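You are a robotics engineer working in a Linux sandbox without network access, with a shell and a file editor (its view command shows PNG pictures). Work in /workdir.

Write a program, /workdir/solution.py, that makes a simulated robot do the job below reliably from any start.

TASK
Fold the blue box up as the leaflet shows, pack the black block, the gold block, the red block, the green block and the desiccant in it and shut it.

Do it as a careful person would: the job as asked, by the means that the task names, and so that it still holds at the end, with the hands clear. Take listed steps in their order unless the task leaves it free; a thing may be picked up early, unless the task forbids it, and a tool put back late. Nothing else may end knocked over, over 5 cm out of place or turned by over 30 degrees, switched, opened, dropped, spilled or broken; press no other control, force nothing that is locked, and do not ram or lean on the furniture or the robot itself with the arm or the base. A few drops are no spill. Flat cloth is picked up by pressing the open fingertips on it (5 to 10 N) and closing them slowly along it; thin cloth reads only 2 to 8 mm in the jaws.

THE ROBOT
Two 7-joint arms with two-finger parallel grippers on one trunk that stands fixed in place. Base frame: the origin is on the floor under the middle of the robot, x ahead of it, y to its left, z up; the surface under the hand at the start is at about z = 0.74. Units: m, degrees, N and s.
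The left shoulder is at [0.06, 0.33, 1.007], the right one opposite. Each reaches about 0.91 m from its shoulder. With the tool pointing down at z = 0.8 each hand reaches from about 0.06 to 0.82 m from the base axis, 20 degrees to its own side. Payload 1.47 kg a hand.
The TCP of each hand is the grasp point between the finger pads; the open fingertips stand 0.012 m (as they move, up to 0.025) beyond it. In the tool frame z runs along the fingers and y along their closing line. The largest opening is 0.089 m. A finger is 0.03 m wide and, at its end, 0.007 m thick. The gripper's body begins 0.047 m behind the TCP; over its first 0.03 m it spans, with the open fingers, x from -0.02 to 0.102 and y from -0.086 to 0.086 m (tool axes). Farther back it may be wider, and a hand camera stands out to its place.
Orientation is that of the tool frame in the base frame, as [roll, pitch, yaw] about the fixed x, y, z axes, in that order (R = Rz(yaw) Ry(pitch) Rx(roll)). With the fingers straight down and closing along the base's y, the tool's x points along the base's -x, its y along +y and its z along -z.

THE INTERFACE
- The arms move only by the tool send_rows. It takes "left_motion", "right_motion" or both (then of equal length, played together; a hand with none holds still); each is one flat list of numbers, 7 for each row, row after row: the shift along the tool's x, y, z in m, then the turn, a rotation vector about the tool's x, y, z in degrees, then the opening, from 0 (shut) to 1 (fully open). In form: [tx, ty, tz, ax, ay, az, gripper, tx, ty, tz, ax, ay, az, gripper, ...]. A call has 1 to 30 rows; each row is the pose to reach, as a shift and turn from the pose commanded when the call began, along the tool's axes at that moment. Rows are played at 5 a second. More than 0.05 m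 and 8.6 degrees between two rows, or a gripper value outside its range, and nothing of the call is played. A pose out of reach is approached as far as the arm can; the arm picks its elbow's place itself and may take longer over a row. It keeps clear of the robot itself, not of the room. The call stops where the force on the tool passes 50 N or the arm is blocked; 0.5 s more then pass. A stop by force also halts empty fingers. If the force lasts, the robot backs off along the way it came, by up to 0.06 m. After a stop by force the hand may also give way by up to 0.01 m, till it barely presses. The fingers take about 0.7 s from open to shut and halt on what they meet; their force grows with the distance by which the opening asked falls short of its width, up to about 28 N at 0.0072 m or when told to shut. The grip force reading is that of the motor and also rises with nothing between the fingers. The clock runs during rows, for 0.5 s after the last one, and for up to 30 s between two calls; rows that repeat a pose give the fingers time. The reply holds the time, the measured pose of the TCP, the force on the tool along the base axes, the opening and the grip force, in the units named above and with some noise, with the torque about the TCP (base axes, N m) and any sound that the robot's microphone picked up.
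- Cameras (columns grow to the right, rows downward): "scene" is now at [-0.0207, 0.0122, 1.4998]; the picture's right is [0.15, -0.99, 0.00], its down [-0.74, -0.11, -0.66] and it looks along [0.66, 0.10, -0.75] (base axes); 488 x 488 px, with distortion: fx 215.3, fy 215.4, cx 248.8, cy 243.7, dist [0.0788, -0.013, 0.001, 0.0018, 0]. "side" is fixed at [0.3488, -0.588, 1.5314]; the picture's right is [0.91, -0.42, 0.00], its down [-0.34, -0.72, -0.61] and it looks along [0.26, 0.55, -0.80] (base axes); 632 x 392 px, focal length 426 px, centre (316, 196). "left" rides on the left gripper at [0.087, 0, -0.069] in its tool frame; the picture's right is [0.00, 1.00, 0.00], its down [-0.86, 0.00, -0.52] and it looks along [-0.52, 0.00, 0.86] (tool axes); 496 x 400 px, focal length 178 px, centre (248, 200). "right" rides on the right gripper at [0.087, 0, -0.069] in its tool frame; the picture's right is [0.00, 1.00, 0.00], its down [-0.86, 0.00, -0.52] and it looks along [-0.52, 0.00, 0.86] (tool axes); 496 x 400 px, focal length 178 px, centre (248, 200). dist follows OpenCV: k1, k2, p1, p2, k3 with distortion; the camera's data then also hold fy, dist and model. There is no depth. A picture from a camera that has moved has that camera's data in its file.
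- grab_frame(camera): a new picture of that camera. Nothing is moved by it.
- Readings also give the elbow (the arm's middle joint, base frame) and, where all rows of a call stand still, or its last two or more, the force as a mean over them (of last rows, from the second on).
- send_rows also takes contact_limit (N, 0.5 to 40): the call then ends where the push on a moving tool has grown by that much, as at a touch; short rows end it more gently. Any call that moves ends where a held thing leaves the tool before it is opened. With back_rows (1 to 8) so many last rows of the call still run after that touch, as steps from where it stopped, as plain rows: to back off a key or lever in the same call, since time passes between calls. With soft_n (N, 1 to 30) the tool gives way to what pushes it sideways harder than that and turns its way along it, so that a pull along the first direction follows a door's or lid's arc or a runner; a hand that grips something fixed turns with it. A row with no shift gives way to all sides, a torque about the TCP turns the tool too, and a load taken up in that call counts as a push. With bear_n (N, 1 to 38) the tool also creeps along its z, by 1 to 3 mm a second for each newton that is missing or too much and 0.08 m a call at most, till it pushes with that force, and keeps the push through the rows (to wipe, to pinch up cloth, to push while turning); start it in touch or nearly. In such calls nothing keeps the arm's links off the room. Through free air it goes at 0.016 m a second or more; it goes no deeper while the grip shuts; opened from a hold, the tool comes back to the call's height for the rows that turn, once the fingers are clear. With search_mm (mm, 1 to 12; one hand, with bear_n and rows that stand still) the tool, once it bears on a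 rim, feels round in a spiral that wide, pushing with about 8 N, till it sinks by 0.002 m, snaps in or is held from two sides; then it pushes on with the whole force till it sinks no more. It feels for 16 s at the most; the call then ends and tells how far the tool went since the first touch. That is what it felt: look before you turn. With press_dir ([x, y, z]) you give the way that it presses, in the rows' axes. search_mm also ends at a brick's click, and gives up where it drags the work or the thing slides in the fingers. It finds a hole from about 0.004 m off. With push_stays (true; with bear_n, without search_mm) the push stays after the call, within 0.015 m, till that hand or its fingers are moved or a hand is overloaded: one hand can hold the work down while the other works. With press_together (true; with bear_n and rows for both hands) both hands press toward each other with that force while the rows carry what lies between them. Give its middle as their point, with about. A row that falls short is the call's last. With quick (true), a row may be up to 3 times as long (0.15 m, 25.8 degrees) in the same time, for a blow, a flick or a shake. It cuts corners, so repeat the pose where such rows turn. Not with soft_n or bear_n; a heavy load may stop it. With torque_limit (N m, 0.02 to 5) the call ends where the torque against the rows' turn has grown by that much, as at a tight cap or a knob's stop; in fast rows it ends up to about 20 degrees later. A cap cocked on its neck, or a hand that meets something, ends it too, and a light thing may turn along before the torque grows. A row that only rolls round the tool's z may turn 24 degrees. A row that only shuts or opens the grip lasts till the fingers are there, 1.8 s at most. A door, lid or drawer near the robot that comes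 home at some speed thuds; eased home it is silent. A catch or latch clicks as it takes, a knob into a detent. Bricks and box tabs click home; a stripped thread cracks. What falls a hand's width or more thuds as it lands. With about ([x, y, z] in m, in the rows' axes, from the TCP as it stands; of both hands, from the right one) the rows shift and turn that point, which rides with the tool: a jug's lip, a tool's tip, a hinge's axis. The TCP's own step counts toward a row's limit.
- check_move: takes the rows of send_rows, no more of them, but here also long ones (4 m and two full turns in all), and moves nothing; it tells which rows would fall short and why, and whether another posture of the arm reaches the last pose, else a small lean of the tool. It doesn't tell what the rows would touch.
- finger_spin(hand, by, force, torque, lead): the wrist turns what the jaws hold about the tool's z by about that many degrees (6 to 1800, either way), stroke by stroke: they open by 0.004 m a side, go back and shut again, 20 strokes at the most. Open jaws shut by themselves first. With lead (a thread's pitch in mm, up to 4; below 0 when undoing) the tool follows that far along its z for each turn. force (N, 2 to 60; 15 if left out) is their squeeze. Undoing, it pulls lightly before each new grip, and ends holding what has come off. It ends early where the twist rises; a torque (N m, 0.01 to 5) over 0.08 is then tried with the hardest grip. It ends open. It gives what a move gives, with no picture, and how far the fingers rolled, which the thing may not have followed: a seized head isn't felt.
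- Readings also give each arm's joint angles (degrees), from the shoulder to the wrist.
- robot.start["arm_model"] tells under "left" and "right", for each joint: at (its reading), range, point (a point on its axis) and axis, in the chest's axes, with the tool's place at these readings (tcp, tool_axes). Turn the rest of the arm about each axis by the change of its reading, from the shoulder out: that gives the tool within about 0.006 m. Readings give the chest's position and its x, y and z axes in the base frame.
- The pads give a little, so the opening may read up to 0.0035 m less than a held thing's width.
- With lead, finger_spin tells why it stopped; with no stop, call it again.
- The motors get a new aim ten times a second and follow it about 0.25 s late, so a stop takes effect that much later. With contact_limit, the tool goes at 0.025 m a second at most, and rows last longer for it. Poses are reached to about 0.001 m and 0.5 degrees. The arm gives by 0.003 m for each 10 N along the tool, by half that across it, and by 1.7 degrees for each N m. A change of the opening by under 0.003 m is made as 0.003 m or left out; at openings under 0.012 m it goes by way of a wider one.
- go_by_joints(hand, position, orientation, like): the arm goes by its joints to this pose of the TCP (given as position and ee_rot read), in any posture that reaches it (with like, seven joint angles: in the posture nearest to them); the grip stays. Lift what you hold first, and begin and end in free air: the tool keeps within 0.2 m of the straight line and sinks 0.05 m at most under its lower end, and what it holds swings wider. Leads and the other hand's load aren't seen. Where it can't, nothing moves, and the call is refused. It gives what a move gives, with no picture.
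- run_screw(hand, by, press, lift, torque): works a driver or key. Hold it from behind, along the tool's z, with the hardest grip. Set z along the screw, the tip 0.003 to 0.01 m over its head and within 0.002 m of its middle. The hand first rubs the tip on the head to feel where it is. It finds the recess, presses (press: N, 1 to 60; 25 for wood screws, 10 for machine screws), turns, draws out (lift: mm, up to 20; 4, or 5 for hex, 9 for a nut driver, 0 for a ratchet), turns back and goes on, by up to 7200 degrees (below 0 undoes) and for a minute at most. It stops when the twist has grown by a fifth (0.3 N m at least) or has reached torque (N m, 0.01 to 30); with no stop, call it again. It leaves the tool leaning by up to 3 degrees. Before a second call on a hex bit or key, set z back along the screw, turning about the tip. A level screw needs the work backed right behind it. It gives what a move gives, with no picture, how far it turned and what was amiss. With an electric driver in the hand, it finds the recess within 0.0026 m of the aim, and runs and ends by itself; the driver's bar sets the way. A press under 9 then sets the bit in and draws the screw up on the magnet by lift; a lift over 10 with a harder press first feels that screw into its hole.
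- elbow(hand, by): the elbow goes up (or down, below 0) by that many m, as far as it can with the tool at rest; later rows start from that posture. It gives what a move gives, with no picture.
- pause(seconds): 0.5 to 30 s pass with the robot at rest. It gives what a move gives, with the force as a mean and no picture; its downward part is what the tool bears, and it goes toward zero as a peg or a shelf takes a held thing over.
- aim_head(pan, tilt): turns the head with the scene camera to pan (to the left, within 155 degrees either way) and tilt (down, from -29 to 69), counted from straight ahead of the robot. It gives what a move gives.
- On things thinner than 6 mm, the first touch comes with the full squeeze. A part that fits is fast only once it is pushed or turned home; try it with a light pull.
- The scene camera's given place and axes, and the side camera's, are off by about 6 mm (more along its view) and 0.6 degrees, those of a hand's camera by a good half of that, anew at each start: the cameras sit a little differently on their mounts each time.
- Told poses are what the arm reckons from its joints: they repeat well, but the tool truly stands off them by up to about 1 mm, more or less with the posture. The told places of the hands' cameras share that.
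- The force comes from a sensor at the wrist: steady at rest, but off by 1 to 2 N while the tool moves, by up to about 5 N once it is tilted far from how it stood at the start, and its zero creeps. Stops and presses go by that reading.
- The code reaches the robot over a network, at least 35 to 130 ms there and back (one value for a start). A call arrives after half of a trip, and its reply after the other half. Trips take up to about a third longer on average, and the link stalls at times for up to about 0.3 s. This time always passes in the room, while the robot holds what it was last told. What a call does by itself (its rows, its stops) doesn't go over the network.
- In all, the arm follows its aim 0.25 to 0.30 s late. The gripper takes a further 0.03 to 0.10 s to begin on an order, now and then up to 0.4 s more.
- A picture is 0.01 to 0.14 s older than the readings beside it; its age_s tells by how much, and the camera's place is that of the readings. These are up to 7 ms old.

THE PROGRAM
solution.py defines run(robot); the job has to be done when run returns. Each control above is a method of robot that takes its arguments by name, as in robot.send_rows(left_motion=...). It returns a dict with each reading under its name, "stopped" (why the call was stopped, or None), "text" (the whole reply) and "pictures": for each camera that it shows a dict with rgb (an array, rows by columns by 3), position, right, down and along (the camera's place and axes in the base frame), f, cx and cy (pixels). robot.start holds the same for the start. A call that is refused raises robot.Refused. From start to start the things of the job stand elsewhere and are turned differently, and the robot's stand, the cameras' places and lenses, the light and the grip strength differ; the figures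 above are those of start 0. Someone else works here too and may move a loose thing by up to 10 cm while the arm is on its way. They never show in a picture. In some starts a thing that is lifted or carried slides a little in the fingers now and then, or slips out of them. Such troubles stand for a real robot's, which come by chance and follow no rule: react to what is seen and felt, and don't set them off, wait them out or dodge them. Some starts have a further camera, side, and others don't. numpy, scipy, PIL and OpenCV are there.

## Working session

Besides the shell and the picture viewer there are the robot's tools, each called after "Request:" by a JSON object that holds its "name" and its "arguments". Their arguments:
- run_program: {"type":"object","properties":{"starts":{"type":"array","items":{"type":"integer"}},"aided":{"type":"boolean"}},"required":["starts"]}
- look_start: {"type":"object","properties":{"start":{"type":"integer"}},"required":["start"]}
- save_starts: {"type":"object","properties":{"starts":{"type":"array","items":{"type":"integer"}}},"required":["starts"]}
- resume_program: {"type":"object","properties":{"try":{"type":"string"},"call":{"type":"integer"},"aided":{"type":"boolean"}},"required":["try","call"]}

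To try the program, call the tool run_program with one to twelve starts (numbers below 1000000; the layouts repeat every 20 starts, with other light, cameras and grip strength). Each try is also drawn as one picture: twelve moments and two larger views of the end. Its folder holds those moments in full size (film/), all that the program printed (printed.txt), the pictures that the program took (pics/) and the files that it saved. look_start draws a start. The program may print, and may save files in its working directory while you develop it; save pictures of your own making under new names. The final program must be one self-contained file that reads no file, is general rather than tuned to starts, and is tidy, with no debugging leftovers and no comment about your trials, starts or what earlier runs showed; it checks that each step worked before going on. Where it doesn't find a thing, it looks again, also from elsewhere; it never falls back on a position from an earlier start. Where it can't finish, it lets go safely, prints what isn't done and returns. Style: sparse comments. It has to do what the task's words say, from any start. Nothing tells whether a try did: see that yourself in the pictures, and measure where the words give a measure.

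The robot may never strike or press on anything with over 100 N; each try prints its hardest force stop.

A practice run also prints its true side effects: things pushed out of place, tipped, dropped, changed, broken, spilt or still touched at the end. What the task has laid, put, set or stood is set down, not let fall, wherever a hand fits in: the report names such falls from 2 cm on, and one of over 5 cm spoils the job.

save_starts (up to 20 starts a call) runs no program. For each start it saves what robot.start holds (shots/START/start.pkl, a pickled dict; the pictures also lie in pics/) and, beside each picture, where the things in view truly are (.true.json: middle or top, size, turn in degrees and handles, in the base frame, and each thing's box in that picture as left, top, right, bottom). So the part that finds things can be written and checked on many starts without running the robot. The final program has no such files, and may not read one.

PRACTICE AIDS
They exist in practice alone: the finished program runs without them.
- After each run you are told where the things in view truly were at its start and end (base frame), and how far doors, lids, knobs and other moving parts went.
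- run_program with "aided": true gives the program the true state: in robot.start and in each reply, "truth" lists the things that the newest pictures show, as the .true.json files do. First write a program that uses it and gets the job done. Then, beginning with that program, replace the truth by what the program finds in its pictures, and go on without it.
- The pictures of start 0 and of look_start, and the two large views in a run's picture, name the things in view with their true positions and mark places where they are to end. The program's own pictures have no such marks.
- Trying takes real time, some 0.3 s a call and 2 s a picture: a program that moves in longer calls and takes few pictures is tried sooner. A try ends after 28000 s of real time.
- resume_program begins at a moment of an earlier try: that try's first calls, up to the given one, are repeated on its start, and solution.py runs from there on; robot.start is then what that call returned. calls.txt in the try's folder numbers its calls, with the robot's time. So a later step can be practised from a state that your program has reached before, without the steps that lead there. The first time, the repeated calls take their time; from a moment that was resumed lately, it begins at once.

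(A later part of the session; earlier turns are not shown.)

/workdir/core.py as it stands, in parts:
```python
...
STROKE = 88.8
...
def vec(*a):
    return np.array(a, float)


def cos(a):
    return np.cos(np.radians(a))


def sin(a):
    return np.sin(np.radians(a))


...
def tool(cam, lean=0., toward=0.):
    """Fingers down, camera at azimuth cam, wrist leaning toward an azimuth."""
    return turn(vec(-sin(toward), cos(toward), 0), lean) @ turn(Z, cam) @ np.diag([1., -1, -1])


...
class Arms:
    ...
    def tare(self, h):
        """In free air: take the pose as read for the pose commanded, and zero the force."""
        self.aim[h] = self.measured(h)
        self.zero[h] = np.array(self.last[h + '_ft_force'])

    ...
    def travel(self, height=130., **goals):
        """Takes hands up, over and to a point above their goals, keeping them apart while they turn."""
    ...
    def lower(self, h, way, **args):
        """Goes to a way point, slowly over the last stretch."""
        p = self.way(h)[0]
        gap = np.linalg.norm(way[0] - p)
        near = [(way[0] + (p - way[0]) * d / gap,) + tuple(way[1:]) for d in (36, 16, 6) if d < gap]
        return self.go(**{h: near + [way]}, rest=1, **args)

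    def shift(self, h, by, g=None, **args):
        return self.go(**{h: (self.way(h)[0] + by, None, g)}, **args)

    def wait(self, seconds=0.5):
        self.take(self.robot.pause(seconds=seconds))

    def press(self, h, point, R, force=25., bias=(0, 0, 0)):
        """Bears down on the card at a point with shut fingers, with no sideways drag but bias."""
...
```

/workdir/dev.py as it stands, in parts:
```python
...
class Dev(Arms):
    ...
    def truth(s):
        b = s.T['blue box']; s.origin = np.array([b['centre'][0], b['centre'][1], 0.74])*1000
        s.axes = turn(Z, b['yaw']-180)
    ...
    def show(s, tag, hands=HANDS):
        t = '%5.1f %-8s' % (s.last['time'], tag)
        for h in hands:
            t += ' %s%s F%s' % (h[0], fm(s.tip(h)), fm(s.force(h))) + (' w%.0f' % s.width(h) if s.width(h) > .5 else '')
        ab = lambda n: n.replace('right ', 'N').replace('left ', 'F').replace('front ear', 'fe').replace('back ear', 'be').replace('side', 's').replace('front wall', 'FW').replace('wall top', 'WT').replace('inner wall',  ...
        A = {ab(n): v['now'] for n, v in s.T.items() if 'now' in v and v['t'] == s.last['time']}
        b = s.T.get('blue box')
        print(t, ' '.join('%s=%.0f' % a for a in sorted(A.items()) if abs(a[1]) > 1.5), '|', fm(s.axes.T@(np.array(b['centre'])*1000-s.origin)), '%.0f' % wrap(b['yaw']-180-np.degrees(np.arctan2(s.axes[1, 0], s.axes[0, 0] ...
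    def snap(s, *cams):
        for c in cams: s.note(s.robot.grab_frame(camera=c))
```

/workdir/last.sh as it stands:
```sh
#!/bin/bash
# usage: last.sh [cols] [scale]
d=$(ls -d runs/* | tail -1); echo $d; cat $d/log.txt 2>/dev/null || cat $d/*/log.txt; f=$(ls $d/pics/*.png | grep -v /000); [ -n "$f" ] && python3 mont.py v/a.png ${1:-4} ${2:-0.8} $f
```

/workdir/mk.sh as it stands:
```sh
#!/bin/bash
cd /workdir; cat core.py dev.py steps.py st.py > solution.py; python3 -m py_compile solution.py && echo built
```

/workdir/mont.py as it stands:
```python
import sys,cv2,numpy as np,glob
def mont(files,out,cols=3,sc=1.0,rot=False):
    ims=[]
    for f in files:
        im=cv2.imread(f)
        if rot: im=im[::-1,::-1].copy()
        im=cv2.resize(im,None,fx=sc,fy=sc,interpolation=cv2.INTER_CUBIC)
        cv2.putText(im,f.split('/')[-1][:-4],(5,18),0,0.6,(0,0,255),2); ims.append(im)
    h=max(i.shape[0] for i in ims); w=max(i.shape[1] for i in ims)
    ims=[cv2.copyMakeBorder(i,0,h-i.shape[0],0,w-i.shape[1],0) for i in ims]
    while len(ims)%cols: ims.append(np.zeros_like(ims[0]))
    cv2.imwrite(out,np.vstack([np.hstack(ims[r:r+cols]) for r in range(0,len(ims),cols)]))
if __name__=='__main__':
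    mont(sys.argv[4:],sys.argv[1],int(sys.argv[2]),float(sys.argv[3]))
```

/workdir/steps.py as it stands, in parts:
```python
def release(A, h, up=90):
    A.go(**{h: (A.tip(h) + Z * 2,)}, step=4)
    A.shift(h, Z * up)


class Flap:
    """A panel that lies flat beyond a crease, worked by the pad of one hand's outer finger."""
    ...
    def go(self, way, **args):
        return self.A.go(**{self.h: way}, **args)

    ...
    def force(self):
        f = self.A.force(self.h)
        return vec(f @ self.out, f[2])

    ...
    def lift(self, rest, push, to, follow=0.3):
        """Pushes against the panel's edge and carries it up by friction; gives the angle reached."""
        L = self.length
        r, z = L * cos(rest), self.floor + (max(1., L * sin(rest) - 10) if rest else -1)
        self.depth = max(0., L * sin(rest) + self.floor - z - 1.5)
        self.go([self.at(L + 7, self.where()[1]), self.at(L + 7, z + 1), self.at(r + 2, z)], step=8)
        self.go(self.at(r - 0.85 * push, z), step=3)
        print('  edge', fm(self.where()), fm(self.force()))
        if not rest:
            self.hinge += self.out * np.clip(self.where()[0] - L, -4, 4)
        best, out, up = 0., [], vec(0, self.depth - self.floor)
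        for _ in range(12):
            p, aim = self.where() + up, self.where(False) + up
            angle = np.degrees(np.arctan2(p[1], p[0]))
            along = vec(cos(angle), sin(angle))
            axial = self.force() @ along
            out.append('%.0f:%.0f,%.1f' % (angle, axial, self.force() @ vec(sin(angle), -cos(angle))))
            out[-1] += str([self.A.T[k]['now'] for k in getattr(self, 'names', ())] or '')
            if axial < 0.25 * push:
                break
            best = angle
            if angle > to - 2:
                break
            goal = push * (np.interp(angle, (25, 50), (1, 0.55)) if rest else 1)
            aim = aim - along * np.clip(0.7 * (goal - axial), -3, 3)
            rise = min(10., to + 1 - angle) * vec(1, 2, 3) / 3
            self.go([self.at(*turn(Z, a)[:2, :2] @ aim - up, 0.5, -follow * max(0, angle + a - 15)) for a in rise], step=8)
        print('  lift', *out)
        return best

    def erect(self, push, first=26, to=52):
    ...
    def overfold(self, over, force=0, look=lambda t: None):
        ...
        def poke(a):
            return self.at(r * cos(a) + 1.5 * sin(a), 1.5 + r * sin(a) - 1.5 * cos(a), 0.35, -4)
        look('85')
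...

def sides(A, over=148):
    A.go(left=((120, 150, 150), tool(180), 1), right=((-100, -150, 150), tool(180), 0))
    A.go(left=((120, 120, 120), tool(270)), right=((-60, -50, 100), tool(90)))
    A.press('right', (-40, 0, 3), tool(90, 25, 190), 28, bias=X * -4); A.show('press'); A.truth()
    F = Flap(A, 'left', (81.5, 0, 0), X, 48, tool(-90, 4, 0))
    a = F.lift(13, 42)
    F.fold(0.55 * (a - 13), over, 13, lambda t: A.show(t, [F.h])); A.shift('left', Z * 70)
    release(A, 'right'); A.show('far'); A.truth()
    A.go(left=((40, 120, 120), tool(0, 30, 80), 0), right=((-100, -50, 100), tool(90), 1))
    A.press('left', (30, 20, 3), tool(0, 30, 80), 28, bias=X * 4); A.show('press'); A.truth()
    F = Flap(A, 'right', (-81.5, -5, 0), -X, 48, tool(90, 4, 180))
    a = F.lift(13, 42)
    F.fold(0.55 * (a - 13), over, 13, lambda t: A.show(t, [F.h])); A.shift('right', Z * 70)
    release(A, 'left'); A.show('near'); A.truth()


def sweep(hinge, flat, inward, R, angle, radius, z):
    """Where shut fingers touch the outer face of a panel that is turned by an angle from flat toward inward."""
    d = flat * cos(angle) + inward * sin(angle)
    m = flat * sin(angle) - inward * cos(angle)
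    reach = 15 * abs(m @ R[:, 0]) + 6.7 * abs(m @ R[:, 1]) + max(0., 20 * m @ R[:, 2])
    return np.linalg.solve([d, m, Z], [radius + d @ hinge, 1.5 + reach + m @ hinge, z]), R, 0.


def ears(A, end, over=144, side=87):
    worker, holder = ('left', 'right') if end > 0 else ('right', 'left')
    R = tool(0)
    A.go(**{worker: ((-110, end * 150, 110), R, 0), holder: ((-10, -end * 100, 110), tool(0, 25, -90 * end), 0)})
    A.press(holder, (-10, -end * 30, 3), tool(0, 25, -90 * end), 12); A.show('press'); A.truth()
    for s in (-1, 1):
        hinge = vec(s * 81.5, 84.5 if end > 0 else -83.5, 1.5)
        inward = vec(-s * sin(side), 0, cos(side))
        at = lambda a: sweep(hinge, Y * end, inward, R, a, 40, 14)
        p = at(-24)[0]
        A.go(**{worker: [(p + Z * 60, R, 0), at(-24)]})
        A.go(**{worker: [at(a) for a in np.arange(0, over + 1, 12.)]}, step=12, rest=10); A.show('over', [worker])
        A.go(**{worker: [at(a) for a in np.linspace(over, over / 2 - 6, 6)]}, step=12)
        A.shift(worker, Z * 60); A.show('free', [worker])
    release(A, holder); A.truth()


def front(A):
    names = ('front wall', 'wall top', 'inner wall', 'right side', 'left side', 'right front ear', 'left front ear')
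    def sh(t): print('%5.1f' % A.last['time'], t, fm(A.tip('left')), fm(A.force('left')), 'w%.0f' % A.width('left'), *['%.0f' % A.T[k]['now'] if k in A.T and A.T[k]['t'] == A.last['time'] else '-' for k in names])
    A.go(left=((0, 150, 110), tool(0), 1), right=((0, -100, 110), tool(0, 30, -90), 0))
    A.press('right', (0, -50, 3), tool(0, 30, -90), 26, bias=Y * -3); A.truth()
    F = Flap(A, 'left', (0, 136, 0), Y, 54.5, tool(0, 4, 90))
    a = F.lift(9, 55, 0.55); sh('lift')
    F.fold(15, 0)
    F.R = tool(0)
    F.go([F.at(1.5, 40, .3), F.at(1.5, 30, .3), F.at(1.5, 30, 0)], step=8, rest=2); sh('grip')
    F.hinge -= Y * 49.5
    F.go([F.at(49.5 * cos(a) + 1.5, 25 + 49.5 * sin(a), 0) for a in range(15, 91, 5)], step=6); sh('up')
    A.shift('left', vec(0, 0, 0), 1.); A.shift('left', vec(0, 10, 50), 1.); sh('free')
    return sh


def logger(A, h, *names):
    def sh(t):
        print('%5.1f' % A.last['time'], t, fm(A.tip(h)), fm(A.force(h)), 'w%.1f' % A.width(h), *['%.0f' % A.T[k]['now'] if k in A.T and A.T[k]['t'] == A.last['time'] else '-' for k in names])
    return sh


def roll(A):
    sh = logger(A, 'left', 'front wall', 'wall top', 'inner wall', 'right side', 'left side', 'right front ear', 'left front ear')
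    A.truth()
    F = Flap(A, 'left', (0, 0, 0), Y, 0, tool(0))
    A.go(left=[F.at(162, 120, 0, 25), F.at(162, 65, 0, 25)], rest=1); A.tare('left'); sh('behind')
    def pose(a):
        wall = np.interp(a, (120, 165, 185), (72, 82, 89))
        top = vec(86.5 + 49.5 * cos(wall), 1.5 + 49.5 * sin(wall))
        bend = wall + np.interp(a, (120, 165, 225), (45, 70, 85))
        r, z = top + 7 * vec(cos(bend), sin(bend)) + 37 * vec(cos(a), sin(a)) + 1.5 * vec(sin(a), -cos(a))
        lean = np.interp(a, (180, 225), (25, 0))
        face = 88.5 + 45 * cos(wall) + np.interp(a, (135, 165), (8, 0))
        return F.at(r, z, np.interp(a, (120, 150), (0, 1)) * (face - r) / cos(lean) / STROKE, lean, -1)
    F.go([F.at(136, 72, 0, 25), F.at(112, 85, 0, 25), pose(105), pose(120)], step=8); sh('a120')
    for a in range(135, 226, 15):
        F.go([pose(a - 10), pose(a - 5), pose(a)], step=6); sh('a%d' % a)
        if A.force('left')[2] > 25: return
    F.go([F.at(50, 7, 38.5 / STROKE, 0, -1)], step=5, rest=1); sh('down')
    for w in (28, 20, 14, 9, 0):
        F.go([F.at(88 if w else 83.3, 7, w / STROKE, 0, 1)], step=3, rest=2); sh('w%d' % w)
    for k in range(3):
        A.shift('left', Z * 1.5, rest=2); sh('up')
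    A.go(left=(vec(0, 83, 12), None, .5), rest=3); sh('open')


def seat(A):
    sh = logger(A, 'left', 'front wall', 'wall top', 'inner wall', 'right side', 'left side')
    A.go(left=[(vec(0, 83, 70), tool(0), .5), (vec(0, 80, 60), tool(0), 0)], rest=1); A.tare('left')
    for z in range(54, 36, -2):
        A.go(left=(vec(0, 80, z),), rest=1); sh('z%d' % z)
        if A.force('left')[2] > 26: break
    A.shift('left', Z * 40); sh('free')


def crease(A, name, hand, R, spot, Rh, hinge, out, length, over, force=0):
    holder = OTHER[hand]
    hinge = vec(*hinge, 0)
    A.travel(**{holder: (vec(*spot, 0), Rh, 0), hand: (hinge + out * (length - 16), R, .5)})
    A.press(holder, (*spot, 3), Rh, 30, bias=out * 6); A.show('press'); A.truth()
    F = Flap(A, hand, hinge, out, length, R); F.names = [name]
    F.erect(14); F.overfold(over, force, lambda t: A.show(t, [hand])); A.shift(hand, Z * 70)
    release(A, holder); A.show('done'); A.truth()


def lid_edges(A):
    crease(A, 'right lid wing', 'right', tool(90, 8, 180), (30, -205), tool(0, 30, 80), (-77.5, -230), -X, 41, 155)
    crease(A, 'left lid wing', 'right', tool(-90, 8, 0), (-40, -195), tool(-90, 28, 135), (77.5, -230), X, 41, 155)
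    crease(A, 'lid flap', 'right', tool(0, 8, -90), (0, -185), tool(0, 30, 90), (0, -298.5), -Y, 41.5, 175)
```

Request:
{"name": "resume_program", "arguments": {"try": "030_start12", "call": 156, "aided": true}}

```text
start 12: the program ran to its end; ended at 439 s after 118 calls; force stops 0; side effects: none; picture: runs/035_start12/film.png
truly, at the start (base frame, m): blue box middle [0.525, 0.058, 0.741], turned 175.0 degrees; black block middle [0.732, 0.325, 0.758], turned 167.0 degrees; blue box inside top [0.525, 0.057, 0.743], turned 175.0 degrees; gold block middle [0.73, 0.235, 0.758], turned -101.0 degrees; red block middle [0.747, 0.068, 0.758], turned -102.0 degrees; green block middle [0.732, -0.123, 0.758], turned 12.0 degrees; desiccant middle [0.752, -0.053, 0.754], turned -65.0 degrees; blue box right lid wing middle [0.41, -0.153, 0.741], turned to 0.0 degrees (shut 90.0, open 0.0); blue box lid middle [0.506, -0.158, 0.741], turned to 0.0 degrees (shut 90.0, open 0.0); blue box right back ear middle [0.409, -0.043, 0.741], turned to 0.0 degrees (shut 90.0, open 0.0); blue box back wall middle [0.515, -0.053, 0.741], turned to -0.0 degrees (shut 90.0, open 0.0); blue box lid flap middle [0.497, -0.259, 0.741], turned to 0.0 degrees (shut 90.0, open 0.0); blue box left lid wing middle [0.601, -0.17, 0.741], turned to 0.0 degrees (shut 90.0, open 0.0); blue box right front ear middle [0.429, 0.18, 0.741], turned to -0.0 degrees (shut 90.0, open 0.0); blue box left back ear middle [0.621, -0.061, 0.741], turned to 0.0 degrees (shut 90.0, open 0.0); blue box right side middle [0.419, 0.068, 0.741], turned to 0.0 degrees (shut 90.0, open 0.0)
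truly, at the end (base frame, m): blue box middle [0.535, 0.053, 0.742], turned 177.0 degrees; black block middle [0.732, 0.325, 0.758], turned 167.0 degrees; blue box inside top [0.535, 0.051, 0.743], turned 177.0 degrees; gold block middle [0.73, 0.235, 0.758], turned -101.0 degrees; red block middle [0.747, 0.068, 0.758], turned -102.0 degrees; green block middle [0.732, -0.123, 0.758], turned 12.0 degrees; desiccant middle [0.752, -0.053, 0.754], turned -65.0 degrees; blue box lid flap middle [0.517, -0.245, 0.762], turned to 92.9 degrees (shut 90.0, open 0.0); blue box lid middle [0.522, -0.164, 0.741], turned to 0.0 degrees (shut 90.0, open 0.0); blue box back wall middle [0.528, -0.059, 0.742], turned to -0.0 degrees (shut 90.0, open 0.0); blue box right lid wing middle [0.444, -0.163, 0.761], turned to 88.7 degrees (shut 90.0, open 0.0); blue box left lid wing middle [0.6, -0.172, 0.76], turned to 85.4 degrees (shut 90.0, open 0.0); blue box right back ear middle [0.475, -0.033, 0.766], turned to 78.4 degrees (shut 90.0, open 0.0); blue box left back ear middle [0.584, -0.039, 0.766], turned to 79.2 degrees (shut 90.0, open 0.0); green air line middle [0.506, -0.37, 0.743]; green air plug middle [0.626, -0.346, 0.747], turned 90.0 degrees
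truly, parts that move: blue box right lid wing turns from 90 (shut) to 0 (open) degrees: 0 at the start, 0 to 153.4 on the way, 88.7 at the end; blue box lid turns from 90 (shut) to 0 (open) degrees: 0 at the start, 0 to 0.2 on the way, 0 at the end; blue box right back ear turns from 90 (shut) to 0 (open) degrees: 0 at the start, 0 to 78.5 on the way, 78.4 at the end; blue box back wall turns from 90 (shut) to 0 (open) degrees: -0 at the start, -0.2 to 0.5 on the way, -0 at the end; blue box lid flap turns from 90 (shut) to 0 (open) degrees: 0 at the start, 0 to 159.7 on the way, 92.9 at the end; blue box left lid wing turns from 90 (shut) to 0 (open) degrees: 0 at the start, 0 to 147.9 on the way, 85.4 at the end; blue box right front ear turns from 90 (shut) to 0 (open) degrees: -0 at the start, -0 to -0 on the way, -0 at the end; blue box left back ear turns from 90 (shut) to 0 (open) degrees: 0 at the start, 0 to 79.4 on the way, 79.2 at the end
```

```bash
cd /workdir && ./last.sh 3 1 | sed -E 's/ (F|N)(be|fe|s)=[0-9-]+//g' | tail -n +13 | cut -c1-220
```

```text
273.0 free [-0.1 80 77] [-0.2 0.1 0.2] w0.0 89 91 88 89 89
289.1 press    l[21 -204 4.8] F[9.1 -1.9 26] r[-108 -230 114] F[0.1 -0.1 0.1] w44 | [-6.2 2.6 2.0] 0  
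  floor 0.1 [48 0.6] [0.5 3.3]
  edge [38 0.1] [16.7 12.2]
  lift 0:17,-12.2[-0.0] 2:12,0.6[2.0] 9:14,3.2[8.9] 16:14,5.3[16.3] 26:16,5.6[25.9]
  edge [40 0.1] [19.2 7.2]
  lift 5:20,-5.5[8.2] 10:15,1.1[12.8] 19:14,3.6[21.9] 27:15,4.8[30.1] 39:16,4.4[42.4] 52:10,3.9[58.0]
315.8 85       r[-62 -230 34] F[-4.5 0.8 -1.5] w32 Nw=89 | [-1.0 -0.1 2.0] 0  
318.2 over     r[-31 -230 18.0] F[-3.7 -0.1 2.3] w31 Nw=153 | [-1.0 -0.1 2.0] 0  
324.7 back     r[-68 -230 33] F[0.3 -0.4 0.2] w31 Nw=89 | [-1.0 -0.1 2.0] 0  
329.2 done     l[26 -207 97] F[-0.4 -0.1 -0.3] r[-68 -230 104] F[0.0 -0.2 -0.2] w31 Nw=89 | [-1.0 -0.1 2.0] 0  
345.4 press    l[-28 -197 9.3] F[-8.0 1.0 29] r[103 -230 131] F[0.2 -0.2 0.2] w45 Nw=89 | [9.1 -1.4 2.0] 1  
  floor -0.1 [49 0.1] [-0.3 2.8]
  edge [38 3.3] [14.1 0.1]
  lift 5:14,1.1[4.8] 12:14,3.7[11.7] 20:12,5.2[19.9] 27:13,5.1[26.7]
  edge [39 8.2] [14.4 1.8]
  lift 18:14,2.6[19.1] 24:13,4.5[25.9] 32:12,5.0[34.1] 40:12,4.9[43.0] 49:10,4.0[51.6] 52:8,4.6[55.3]
370.5 85       r[62 -231 37] F[4.4 0.2 0.9] w32 Fw=88 Nw=89 | [2.0 -0.9 2.0] -1  
372.9 over     r[32 -230 21] F[0.9 -0.5 4.2] w32 Fw=147 Nw=89 | [2.0 -0.9 2.0] -1  
379.3 back     r[68 -231 33] F[0.0 -0.3 -0.1] w31 Fw=85 Nw=89 | [2.0 -0.9 2.0] -1  
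384.5 done     l[-41 -197 101] F[0.3 -0.1 0.0] r[69 -231 102] F[0.2 -0.4 0.2] w31 Fw=85 Nw=89 | [2.0 -0.9 2.0] -1  
399.5 press    l[2.4 -191 4.6] F[0.7 5.6 28] r[0.4 -325 130] F[-0.3 -0.1 0.0] w44 Fw=85 Nw=89 | [1.4 -5.9 2.0] 1  
  floor -0.2 [48 0.4] [0.1 2.5]
  edge [39 0.1] [13.3 2.6]
  lift 0:13,-2.5[0.1] 5:15,1.3[4.7] 14:13,3.2[13.3] 22:14,3.4[21.4] 27:15,3.6[26.7]
  edge [40 1.9] [16.2 1.7]
  lift 9:16,0.8[10.8] 16:15,2.0[18.8] 25:14,3.2[27.7] 34:15,3.2[36.7] 48:5,2.1[58.2] 53:4,2.1[66.2]
425.5 85       r[-0.5 -281 36] F[-0.2 -3.0 -1.2] w31 Fw=85 Nw=89 flap=94 | [0.0 0.0 2.0] 0  
427.9 over     r[2.6 -247 16.9] F[-5.1 -7.3 15.0] w32 Fw=85 Nw=89 flap=159 | [0.0 0.0 2.0] 0  
434.3 back     r[-0.6 -290 34] F[-0.5 -0.1 0.0] w31 Fw=85 Nw=89 flap=93 | [0.0 0.0 2.0] 0  
438.7 done     l[-2.4 -185 97] F[0.2 0.3 -0.4] r[0.1 -289 103] F[-0.2 0.1 -0.2] w31 Fw=85 Nw=89 flap=93 | [-0.1 1.0 2.0] 0  
438.7 end      l[-2.4 -186 97] F[0.2 0.3 -0.4] r[0.2 -290 103] F[-0.2 0.1 -0.2] w31 Fw=85 Nw=89 flap=93 | [0.0 0.0 2.0] 0  
```

```bash
cd /workdir && tail -4 runs/035_start12/calls.txt; cat >> steps.py <<'E'


def lid_point(wall, lid, along, out=0.):
    """A point of the lid, so far from its hinge and so far out of its middle plane."""
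    a = wall + lid
    return vec(0, -86.5 - 49 * cos(wall) - along * cos(a) - out * sin(a), 1.5 + 49 * sin(wall) + along * sin(a) - out * cos(a))


def back(A):
    sh = logger(A, 'right', 'back wall', 'lid', 'lid flap', 'right lid wing', 'left lid wing', 'right back ear', 'left back ear')
    A.travel(left=((0, 40, 0), tool(0, 30, 90), 0), right=((0, -296, 0), tool(0, 7, 90), .4))
    A.press('left', (0, 40, 3), tool(0, 30, 90), 20); A.truth()
    hold = lambda a, g=0.: (lid_point(a, 0, 161, -18), tool(0, 7 + a, 90), g)
    A.lower('right', hold(0, .4)); A.go(right=hold(0), rest=3); sh('grip')
    for a in (10, 20, 30):
        A.go(right=[hold(a - 5), hold(a)]); sh('a%d' % a)
    A.wait(2)
    A.go(right=[hold(a) for a in (25, 20, 15, 10)]); sh('back')
    A.go(right=hold(10, .4), rest=2); sh('open')
    A.shift('right', Z * 50); sh('free')
    R = tool(90, 35, -90)
    def ramp(a):
        return lid_point(a, 0, 163, 1.5) + R[:, 2] * 18 - R[:, 0] * 15, R, 0.
    p = ramp(6)[0]
    A.go(right=[(p + vec(0, -15, 110), tool(45, 17, -90), 0), (p + vec(0, -15, 110), R, 0)])
    A.lower('right', (p - Y * 12, R, 0)); A.tare('right')
    for a in range(10, 101, 10):
        A.go(right=[ramp(a - 5), ramp(a)], step=15); sh('r%d' % a)
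    A.wait(3)
    A.go(right=[ramp(a) for a in range(95, 44, -10)]); sh('rest')


def shut(A):
    sh = logger(A, 'right', 'back wall', 'lid', 'lid flap', 'right lid wing', 'left lid wing', 'right back ear', 'left back ear', 'right side', 'left side')
    def push(a):
        wall = min(a, 91)
        R = tool(90, np.interp(a, (100, 150), (35, 0)), -90)
        return lid_point(wall, a - wall, 130, 1.5) - R[:, 0] * 15, R, 0.
    A.go(right=[push(45)]); sh('start')
    for a in list(range(60, 151, 15)) + list(range(155, 186, 5)):
        A.go(right=[push(a - 7.5), push(a)] if a < 151 else push(a), step=15); sh('a%d' % a)
        if a in (150, 165): A.snap('left', 'side')
        if np.linalg.norm(A.force('right')) > 15: break
    A.wait(4); sh('held'); A.snap('left', 'side')
    A.shift('right', Z * 60); sh('free'); A.wait(3); sh('later')
E
sed -i 's/(0, -185), tool(0, 30, 90), (0, -298.5)/(0, -178), tool(0, 30, 90), (0, -298.5)/; s/0.35, -4)$/0.35, np.interp(a, (95, 150), (-4, 5)))/; s/Rh, 30, bias=out \* 6)/Rh, 30, bias=out * 3)/' steps.py
cat > st.py <<'E'

def run(robot):
    A = Dev(robot); A.grip['left'] = 0; A.truth(); A.show('start')
    back(A)
    release(A, 'left'); A.go(left=((0, 160, 100), tool(0, 10, 90), 0)); A.press('left', (0, 96, 49), tool(0, 10, 90), 10)
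    shut(A)
    A.snap('right', 'left', 'side'); A.show('end')
E
python3 - <<'E'
s=open('/workdir/st.py').read()
s=s.replace("A.press('left', (0, 96, 49), tool(0, 10, 90), 10)","A.press('left', (0, 100, 52), tool(-90, 0, 90), 10)").replace("tool(0, 10, 90), 0)","tool(-90, 0, 90), 0)")
s=s.replace("tool(-90, 0, 90)","tool(0, 30, 90)").replace("(0, 100, 52)","(0, 89, 51)")
open('/workdir/st.py','w').write(s)
E
./mk.sh
```

```text
271 438.7 s send_rows
272 438.8 s grab_frame
273 438.9 s grab_frame
274 439.0 s grab_frame
built
```

Request:
{"name": "resume_program", "arguments": {"try": "035_start12", "call": 271, "aided": true}}

```text
start 12: the program ran to its end; ended at 518 s after 50 calls; force stops 2, the hardest at 56 N; side effects: sb box roll is still touched; picture: runs/036_start12/film.png
truly, at the start (base frame, m): blue box middle [0.525, 0.058, 0.741], turned 175.0 degrees; black block middle [0.732, 0.325, 0.758], turned 167.0 degrees; blue box inside top [0.525, 0.057, 0.743], turned 175.0 degrees; gold block middle [0.73, 0.235, 0.758], turned -101.0 degrees; red block middle [0.747, 0.068, 0.758], turned -102.0 degrees; green block middle [0.732, -0.123, 0.758], turned 12.0 degrees; desiccant middle [0.752, -0.053, 0.754], turned -65.0 degrees; blue box right lid wing middle [0.41, -0.153, 0.741], turned to 0.0 degrees (shut 90.0, open 0.0); blue box lid middle [0.506, -0.158, 0.741], turned to 0.0 degrees (shut 90.0, open 0.0); blue box right back ear middle [0.409, -0.043, 0.741], turned to 0.0 degrees (shut 90.0, open 0.0); blue box back wall middle [0.515, -0.053, 0.741], turned to -0.0 degrees (shut 90.0, open 0.0); blue box lid flap middle [0.497, -0.259, 0.741], turned to 0.0 degrees (shut 90.0, open 0.0); blue box left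 lid wing middle [0.601, -0.17, 0.741], turned to 0.0 degrees (shut 90.0, open 0.0); blue box right front ear middle [0.429, 0.18, 0.741], turned to -0.0 degrees (shut 90.0, open 0.0); blue box left back ear middle [0.621, -0.061, 0.741], turned to 0.0 degrees (shut 90.0, open 0.0); blue box right side middle [0.419, 0.068, 0.741], turned to 0.0 degrees (shut 90.0, open 0.0)
truly, at the end (base frame, m): blue box middle [0.554, 0.058, 0.742], turned 176.0 degrees; black block middle [0.732, 0.325, 0.758], turned 167.0 degrees; blue box inside top [0.554, 0.057, 0.743], turned 176.0 degrees; gold block middle [0.73, 0.235, 0.758], turned -101.0 degrees; red block middle [0.747, 0.068, 0.758], turned -102.0 degrees; green block middle [0.732, -0.123, 0.758], turned 12.0 degrees; desiccant middle [0.752, -0.053, 0.754], turned -65.0 degrees; blue box wall top middle [0.56, 0.142, 0.79], turned to 94.4 degrees (shut 90.0, open 0.0); blue box front wall middle [0.56, 0.145, 0.766], turned to 89.5 degrees (shut 90.0, open 0.0); blue box inner wall middle [0.56, 0.138, 0.766], turned to 84.8 degrees (shut 90.0, open 0.0); blue box right side middle [0.473, 0.064, 0.767], turned to 89.7 degrees (shut 90.0, open 0.0); blue box left side middle [0.636, 0.053, 0.767], turned to 89.7 degrees (shut 90.0, open 0.0); blue box right back ear middle [0.494, -0.026, 0.767], turned to 78.5 degrees (shut 90.0, open 0.0); blue box left back ear middle [0.603, -0.033, 0.767], turned to 79.2 degrees (shut 90.0, open 0.0); blue box back wall middle [0.547, -0.053, 0.742], turned to -1.1 degrees (shut 90.0, open 0.0); blue box right lid wing middle [0.463, -0.156, 0.762], turned to 88.7 degrees (shut 90.0, open 0.0)
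truly, parts that move: blue box right lid wing turns from 90 (shut) to 0 (open) degrees: 0 at the start, 0 to 153.4 on the way, 88.7 at the end; blue box lid turns from 90 (shut) to 0 (open) degrees: 0 at the start, 0 to 17.7 on the way, 2 at the end; blue box right back ear turns from 90 (shut) to 0 (open) degrees: 0 at the start, 0 to 78.6 on the way, 78.5 at the end; blue box back wall turns from 90 (shut) to 0 (open) degrees: -0 at the start, -1.1 to 0.5 on the way, -1.1 at the end; blue box lid flap turns from 90 (shut) to 0 (open) degrees: 0 at the start, 0 to 159.7 on the way, 92.9 at the end; blue box left lid wing turns from 90 (shut) to 0 (open) degrees: 0 at the start, 0 to 147.9 on the way, 85.3 at the end; blue box right front ear turns from 90 (shut) to 0 (open) degrees: -0 at the start, -0 to -0 on the way, -0 at the end; blue box left back ear turns from 90 (shut) to 0 (open) degrees: 0 at the start, 0 to 79.4 on the way, 79.2 at the end
```

```bash
cd /workdir && ./last.sh 4 0.75 | cut -c1-220
```

```text
runs/036_start12
438.7 start    l[-2.5 -186 97] F[-0.2 -0.1 -0.1] r[-0.1 -290 104] F[0.1 0.0 -0.1] w31 Fbe=79 Fw=85 Nbe=78 Nw=89 flap=93 | [0.0 0.0 2.0] 0  
   !! 445.2 ['stopped in row 5 (left hand): the force on the tool passed its limit at 54 N (the readings are from after the stop); the commanded pose is now the measured one']
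455.4 grip [-0.4 -296 21] [1.4 1.4 0.8] w3.3 - -0 97 - 85 - -
456.4 a10 [-0.5 -290 56] [0.7 3.0 -0.7] w3.3 - 4 96 - 85 - -
458.3 a20 [-0.3 -278 89] [-0.3 -0.5 -0.4] w2.7 - 9 96 - 85 - -
459.3 a30 [-0.2 -260 122] [1.4 -0.8 -0.5] w3.3 - 17 95 - 85 - -
464.1 back [0.1 -290 55] [0.8 1.9 -0.4] w3.3 - 8 95 - 85 - -
466.5 open [-0.6 -290 55] [-0.3 0.2 -0.1] w36.0 - 2 93 - 85 - -
467.6 free [-0.3 -290 105] [-0.1 0.1 0.2] w36.0 - 2 93 - 85 - -
   !! 474.2 ['stopped in row 3 (right hand): the force on the tool passed its limit at 56 N (the readings are from after the stop); the commanded pose is now the measured one']
474.2 r10 [1.8 -311 8.8] [11.3 0.1 -25] w0.0 - 2 93 - - - -
475.8 r20 [-0.6 -287 48] [10.3 0.7 -25] w0.0 - 2 93 - 85 - -
477.4 r30 [-0.9 -273 81] [10.3 0.6 -25] w0.0 - 2 93 - 85 - -
478.8 r40 [-0.8 -251 112] [10.5 0.9 -25] w0.0 - 2 93 - - - 79
480.2 r50 [-1.4 -225 138] [10.4 0.5 -25] w0.0 - - 93 - - 78 79
481.6 r60 [-0.7 -196 160] [10.3 0.5 -26] w0.0 -0 - - - - 78 79
483.0 r70 [-1.4 -162 176] [10.3 0.5 -25] w0.0 -0 - - - - 78 79
484.4 r80 [-1.6 -126 186] [10.2 0.6 -25] w0.0 -0 - - - - 78 79
485.8 r90 [-1.2 -90 189] [10.6 0.6 -25] w0.0 -0 - - - - 78 79
487.2 r100 [-1.2 -53 186] [10.7 0.8 -25] w0.0 -0 - - - - 78 79
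494.5 rest [-0.3 -238 127] [10.3 0.8 -25] w0.0 - - 93 - - 78 79
507.0 start [-0.7 -226 118] [10.3 0.7 -25] w0.0 - 2 93 - 85 - - 90 90
508.4 a60 [-1.3 -189 147] [10.2 0.9 -25] w0.0 - 2 - 89 85 - - 90 90
513.0 held [-1.3 -189 147] [10.0 0.5 -25] w0.0 - 2 - 89 85 - - 90 90
514.2 free [-1.6 -190 207] [10.5 0.4 -26] w0.0 -1 - - - - 78 79 90 90
517.8 later [-1.5 -189 207] [10.3 0.7 -25] w0.0 -1 - - - - 78 79 90 90
517.8 end      l[1.4 90 53] F[0.7 0.5 8.2] w1 r[-1.5 -189 207] F[10.3 0.7 -25] FW=90 Fbe=79 Ffe=90 Fs=90 IW=85 Nbe=78 Ns=90 Nw=89 WT=94 | [1.7 6.1 2.0] -1  
```

```bash
cd /workdir && python3 - <<'E'
s=open('steps.py').read()
s=s.replace("left=((0, 40, 0), tool(0, 30, 90), 0), right=((0, -296, 0)","left=((-10, 0, 0), tool(0, 25, 90), 0), right=((0, -296, 0)").replace("A.press('left', (0, 40, 3), tool(0, 30, 90), 20)","A.press('left', (-10, 0, 3), tool(0, 25, 90), 20)")
s=s.replace("for a in (10, 20, 30):","for a in (12, 24, 36):").replace("[hold(a) for a in (25, 20, 15, 10)]","[hold(a) for a in (30, 22, 14)]").replace("hold(10, .4)","hold(14, .4)")
s=s.replace("return lid_point(a, 0, 163, 1.5) + R[:, 2] * 18 - R[:, 0] * 15, R, 0.","return lid_point(a, 0, 163, 1.5) + R[:, 2] * 14 - R[:, 0] * 15, R, 0.")
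s=s.replace("p = ramp(6)[0]","p = ramp(9)[0]").replace("for a in range(10, 101, 10):\n        A.go(right=[ramp(a - 5)","for a in range(20, 101, 10):\n        A.go(right=[ramp(a - 5)")
open('steps.py','w').write(s)
E
./mk.sh
```

```text
built
```

Request:
{"name": "resume_program", "arguments": {"try": "035_start12", "call": 271, "aided": true}}

```text
start 12: the program ran to its end; ended at 525 s after 61 calls; force stops 0; side effects: none; picture: runs/037_start12/film.png
truly, at the start (base frame, m): blue box middle [0.525, 0.058, 0.741], turned 175.0 degrees; black block middle [0.732, 0.325, 0.758], turned 167.0 degrees; blue box inside top [0.525, 0.057, 0.743], turned 175.0 degrees; gold block middle [0.73, 0.235, 0.758], turned -101.0 degrees; red block middle [0.747, 0.068, 0.758], turned -102.0 degrees; green block middle [0.732, -0.123, 0.758], turned 12.0 degrees; desiccant middle [0.752, -0.053, 0.754], turned -65.0 degrees; blue box right lid wing middle [0.41, -0.153, 0.741], turned to 0.0 degrees (shut 90.0, open 0.0); blue box lid middle [0.506, -0.158, 0.741], turned to 0.0 degrees (shut 90.0, open 0.0); blue box right back ear middle [0.409, -0.043, 0.741], turned to 0.0 degrees (shut 90.0, open 0.0); blue box back wall middle [0.515, -0.053, 0.741], turned to -0.0 degrees (shut 90.0, open 0.0); blue box lid flap middle [0.497, -0.259, 0.741], turned to 0.0 degrees (shut 90.0, open 0.0); blue box left lid wing middle [0.601, -0.17, 0.741], turned to 0.0 degrees (shut 90.0, open 0.0); blue box right front ear middle [0.429, 0.18, 0.741], turned to -0.0 degrees (shut 90.0, open 0.0); blue box left back ear middle [0.621, -0.061, 0.741], turned to 0.0 degrees (shut 90.0, open 0.0); blue box right side middle [0.419, 0.068, 0.741],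 turned to 0.0 degrees (shut 90.0, open 0.0)
truly, at the end (base frame, m): blue box middle [0.534, 0.048, 0.741], turned 177.0 degrees; black block middle [0.732, 0.325, 0.758], turned 167.0 degrees; blue box inside top [0.534, 0.046, 0.743], turned 177.0 degrees; gold block middle [0.73, 0.235, 0.758], turned -101.0 degrees; red block middle [0.747, 0.068, 0.758], turned -102.0 degrees; green block middle [0.732, -0.123, 0.758], turned 12.0 degrees; desiccant middle [0.752, -0.053, 0.754], turned -65.0 degrees; blue box wall top middle [0.538, 0.131, 0.79], turned to 90.7 degrees (shut 90.0, open 0.0); blue box front wall middle [0.539, 0.134, 0.766], turned to 89.4 degrees (shut 90.0, open 0.0); blue box inner wall middle [0.538, 0.127, 0.766], turned to 88.4 degrees (shut 90.0, open 0.0); blue box right side middle [0.452, 0.052, 0.766], turned to 89.3 degrees (shut 90.0, open 0.0); blue box left side middle [0.616, 0.043, 0.766], turned to 89.3 degrees (shut 90.0, open 0.0); blue box left back ear middle [0.584, -0.043, 0.766], turned to 79.5 degrees (shut 90.0, open 0.0); blue box right back ear middle [0.474, -0.038, 0.766], turned to 78.6 degrees (shut 90.0, open 0.0); blue box back wall middle [0.528, -0.063, 0.743], turned to 2.5 degrees (shut 90.0, open 0.0); blue box lid middle [0.522, -0.165, 0.77], turned to 16.5 degrees (shut 90.0, open 0.0)
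truly, parts that move: blue box right lid wing turns from 90 (shut) to 0 (open) degrees: 0 at the start, 0 to 88.7 on the way, 88.7 at the end; blue box lid turns from 90 (shut) to 0 (open) degrees: 0 at the start, -0.1 to 57.9 on the way, 16.5 at the end; blue box right back ear turns from 90 (shut) to 0 (open) degrees: 0 at the start, 0 to 79.9 on the way, 78.6 at the end; blue box back wall turns from 90 (shut) to 0 (open) degrees: -0 at the start, -0 to 15.9 on the way, 2.5 at the end; blue box lid flap turns from 90 (shut) to 0 (open) degrees: 0 at the start, 0 to 96.4 on the way, 93 at the end; blue box left lid wing turns from 90 (shut) to 0 (open) degrees: 0 at the start, 0 to 85.4 on the way, 85.3 at the end; blue box right front ear turns from 90 (shut) to 0 (open) degrees: -0 at the start, -0 to -0 on the way, -0 at the end; blue box left back ear turns from 90 (shut) to 0 (open) degrees: 0 at the start, 0 to 79.6 on the way, 79.5 at the end
```

```bash
cd /workdir && ./last.sh 4 0.75 | cut -c1-220
```

```text
runs/037_start12
438.7 start    l[-2.5 -186 97] F[-0.2 -0.1 -0.1] r[-0.1 -290 104] F[0.1 0.0 -0.1] w31 Fbe=79 Fw=85 Nbe=78 Nw=89 flap=93 | [0.0 0.0 2.0] 0  
452.9 grip [-0.1 -296 19.9] [0.3 1.7 0.1] w3.3 - 0 96 89 85 78 -
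454.0 a12 [-0.3 -288 63] [-0.1 1.9 -1.0] w3.3 - 6 95 89 85 78 -
455.0 a24 [-0.8 -271 103] [0.1 3.3 -2.5] w3.3 - 10 94 89 85 78 -
456.0 a36 [-1.4 -244 138] [-0.1 4.3 -5.4] w3.3 - 23 91 89 85 79 -
459.8 back [0.3 -286 71] [-0.7 2.6 -0.7] w3.3 - 8 95 89 85 79 -
461.6 open [-0.4 -287 70] [0.2 0.2 -0.5] w36.0 - 5 93 89 85 79 -
462.7 free [-0.7 -287 120] [0.4 -0.1 -0.6] w36.0 3 5 93 - - 79 80
469.7 r20 [1.4 -298 54] [0.5 -8.9 2.6] w0.0 4 18 93 - - 79 80
471.1 r30 [1.6 -281 89] [0.5 -7.2 3.8] w0.0 7 27 93 - - 79 80
472.6 r40 [1.1 -257 119] [0.6 -3.5 2.3] w0.0 11 36 93 - - 79 80
474.0 r50 [-0.3 -230 145] [1.4 -1.7 1.7] w0.0 16 43 93 - - 79 80
476.2 r60 [-0.2 -199 165] [-0.0 -1.4 1.1] w0.0 16 49 93 - - 79 80
477.6 r70 [-0.3 -165 181] [-0.1 -0.8 1.6] w0.0 16 58 93 - - 79 80
479.0 r80 [-0.9 -130 190] [-0.3 -0.1 0.3] w0.0 2 - - 89 85 79 80
480.4 r90 [-0.5 -93 193] [-0.2 -0.1 0.1] w0.0 2 - - 89 85 79 80
481.9 r100 [-1.2 -56 191] [-0.2 0.2 0.0] w0.0 2 16 - 89 - 79 80
489.1 rest [-0.8 -242 130] [-0.0 0.2 0.3] w0.0 2 16 93 - - 79 80
499.5 start [-0.9 -227 119] [-0.1 -0.1 0.0] w0.0 2 16 93 89 85 - - 89 89
500.9 a60 [-0.6 -189 148] [0.0 0.0 0.2] w0.0 2 16 93 89 85 - - 89 89
502.5 a75 [-0.3 -146 166] [-0.1 -0.3 0.1] w0.0 - 16 93 89 85 - 80 89 89
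504.7 a90 [-0.6 -101 173] [-0.4 -0.3 0.1] w0.0 2 - - 89 85 79 80 89 89
506.1 a105 [-0.8 -67 169] [-0.3 -0.1 -0.1] w0.0 2 - - 89 85 79 80 89 89
507.5 a120 [0.1 -37 159] [-0.3 0.2 -0.2] w0.0 2 - - 89 85 79 80 89 89
508.9 a135 [-0.3 -11.7 141] [0.2 -0.5 -0.1] w0.0 2 16 - - 85 79 80 89 89
510.5 a150 [-0.9 10.4 117] [-0.1 0.2 0.5] w0.0 2 16 - 89 - 79 80 89 89
511.6 a155 [-1.1 15.8 108] [-0.3 -0.3 0.4] w0.0 2 16 - - - 79 80 89 89
512.4 a160 [-0.8 21 98] [-0.1 -0.0 0.0] w0.0 2 16 - - - 79 80 89 89
513.2 a165 [1.0 25 90] [-1.4 -2.7 5.7] w0.0 2 16 - - - 79 80 89 89
514.2 a170 [3.1 28 84] [-2.2 -4.4 10.8] w0.0 2 16 - - - 79 80 89 89
515.0 a175 [4.4 31 77] [-3.0 -6.6 15.4] w0.0 2 16 - - - 79 80 89 89
519.6 held [4.4 32 77] [-2.9 -7.1 15.5] w0.0 2 16 - - - 79 80 89 89
521.0 free [-0.6 28 125] [-0.3 0.1 0.2] w0.0 2 16 - - - 79 80 89 89
524.6 later [-0.6 28 124] [-0.3 0.2 0.1] w0.0 2 16 - - - 79 80 89 89
524.6 end      l[-0.1 91 46] F[0.2 -0.2 -0.1] r[-0.6 28 124] F[-0.3 0.2 0.1] BW=2 FW=89 Fbe=80 Fs=89 IW=88 Nbe=79 Ns=89 WT=91 lid=16 | [-0.8 -4.0 1.0] 0  
```

```bash
cd /workdir && python3 - <<'E'
import re
s=open('steps.py').read()
def sub(a,b,new):
    global s
    i=s.index(a); j=s.index(b,i+1) if b else len(s)
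    s=s[:i]+new+s[j:]
s=s.replace("""        r, z = L * cos(rest), self.floor + (max(1., L * sin(rest) - 10) if rest else -1)
        self.depth = max(0., L * sin(rest) + self.floor - z - 1.5)
""","""        r, z = L * cos(rest), self.floor + (1.5 if rest else -0.5)
        self.depth = max(0., L * sin(rest) - 2)
""")
s=s.replace("if axial < 0.25 * push:","if np.linalg.norm(self.force()) < 1:")
sub("def sides(","def sweep(",'''def sides(A):
    A.go(left=((120, 150, 150), tool(180), 1), right=((-100, -150, 150), tool(180), 0))
    crease(A, 'left side', 'left', tool(-90, 8, 0), (-40, 0), tool(90, 25, 190), (81.5, 0), X, 48, 148, 14)
    crease(A, 'right side', 'right', tool(90, 8, 180), (30, 20), tool(0, 30, 80), (-81.5, -5), -X, 48, 148, 14)


''')
sub("def ears(","def front(",'''def ears(A, end, over, side=86):
    worker, holder = ('left', 'right') if end > 0 else ('right', 'left')
    A.travel(**{worker: ((-110, end * 150, 0), tool(0), 0), holder: ((-10, -end * 30, 0), tool(0, 25, -90 * end), 0)})
    A.press(holder, (-10, -end * 30, 3), tool(0, 25, -90 * end), 15); A.show('press'); A.truth()
    for s in (-1, 1):
        hinge = vec(s * 81.5, 84.5 if end > 0 else -83.5, 1.5)
        inward = vec(-s * sin(side), 0, cos(side))
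        at = lambda a: sweep(hinge, Y * end, inward, tool(0, np.interp(a, (45, 100), (0, 10)), 90 + 90 * s), a, 38, 12)
        p, R, _ = at(-26)
        A.go(**{worker: (p + Z * 60, R, 0)}); A.lower(worker, at(-26))
        A.go(**{worker: [at(a) for a in np.linspace(-12, over, 14)]}, step=14, rest=15); A.show('over', [worker])
        A.go(**{worker: [at(a) for a in np.linspace(over, over / 2, 6)]}, step=14)
        A.shift(worker, Z * 60); A.show('free', [worker])
    release(A, holder); A.truth()


''')
sub("def front(","def logger(",'''def front(A):
    sh = logger(A, 'left', 'front wall', 'wall top', 'inner wall', 'right side', 'left side', 'right front ear', 'left front ear')
    A.travel(left=((0, 175, 0), tool(0, 8, 90), .5), right=((-10, -30, 0), tool(0, 25, -90), 0))
    A.press('right', (-10, -30, 3), tool(0, 25, -90), 28, bias=Y * 3); A.truth()
    F = Flap(A, 'left', (0, 136, 0), Y, 54.5, tool(0, 8, 90))
    F.erect(9, 44); sh('erect')
    F.R = tool(0)
    F.go([F.at(1.5, 36, .3), F.at(1.5, 30, .3), F.at(1.5, 30, 0)], step=8, rest=2); sh('grip')
    F.hinge -= Y * 49.5
    F.go([F.at(49.5 * cos(a) + 1.5, 25 + 49.5 * sin(a), 0) for a in range(15, 91, 5)], step=6, rest=10); sh('up')
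    F.go([F.at(49.5 * cos(a) + 1.5, 25 + 49.5 * sin(a), 0) for a in (80, 70, 60)], step=8)
    A.shift('left', vec(0, 0, 0), .7); A.shift('left', vec(0, 10, 50)); sh('free')


''')
sub("    for w in (28, 20, 14, 9, 0):","def seat(",'''    F.go([F.at(88 if w else 83.3, 7, w / STROKE, 0, 1) for w in (28, 20, 14, 0)], step=3, rest=3); sh('pinch')
    A.go(left=(vec(0, 83, 8), None, .4), rest=2); sh('open')


''')
s=s.replace("A.go(left=[(vec(0, 83, 70), tool(0), .5), (vec(0, 80, 60), tool(0), 0)]","A.go(left=[(vec(0, 83, 70), tool(0), .4), (vec(0, 80, 60), tool(0), 0)]").replace("for z in range(54, 36, -2):","for z in range(50, 34, -4):").replace("if A.force('left')[2] > 26: break","if A.force('left')[2] > 22: break")
s=s.replace("for a in (12, 24, 36):","for a in (15, 30, 45):").replace("[hold(a - 5), hold(a)]","[hold(a - 10), hold(a - 5), hold(a)]").replace("[hold(a) for a in (30, 22, 14)]","[hold(a) for a in (37, 29, 21)]").replace("hold(14, .4)","hold(21, .4)").replace("    A.wait(2)\n    A.go(right=[hold","    A.wait(3)\n    A.go(right=[hold")
s=s.replace("R = tool(90, 35, -90)","R = tool(90, 40, -90)").replace("R[:, 2] * 14 - R[:, 0] * 15","R[:, 2] * 18 - R[:, 0] * 15").replace("p = ramp(9)[0]","p = ramp(12)[0]").replace("vec(0, -15, 110), tool(45, 17, -90)","vec(0, -30, 130), tool(45, 17, -90)").replace("(p + vec(0, -15, 110), R, 0)])","(p + vec(0, -30, 130), R, 0)])").replace("A.lower('right', (p - Y * 12, R, 0)); A.tare('right')","A.go(right=(p + vec(0, -30, 20), R, 0)); A.lower('right', (p, R, 0)); A.tare('right')")
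s=s.replace("np.interp(a, (100, 150), (35, 0))","np.interp(a, (100, 150), (40, 0))").replace("a - wall, 130, 1.5)","a - wall, 140, 1.5)")
s=s.replace("lambda t: A.show(t, [hand])); A.shift(hand, Z * 70)","lambda t: t in ('over', 'back') and A.show(t, [hand])); A.shift(hand, Z * 70)")
open('steps.py','w').write(s)
E
cat > st.py <<'E'

def run(robot):
    A = Dev(robot); A.truth(); A.show('start')
    sides(A); ears(A, 1, 144); ears(A, -1, 164); front(A); roll(A); seat(A); release(A, 'right'); A.truth()
    lid_edges(A); back(A)
    A.snap('right', 'left', 'side'); A.show('end')
E
./mk.sh
```

```text
built
```

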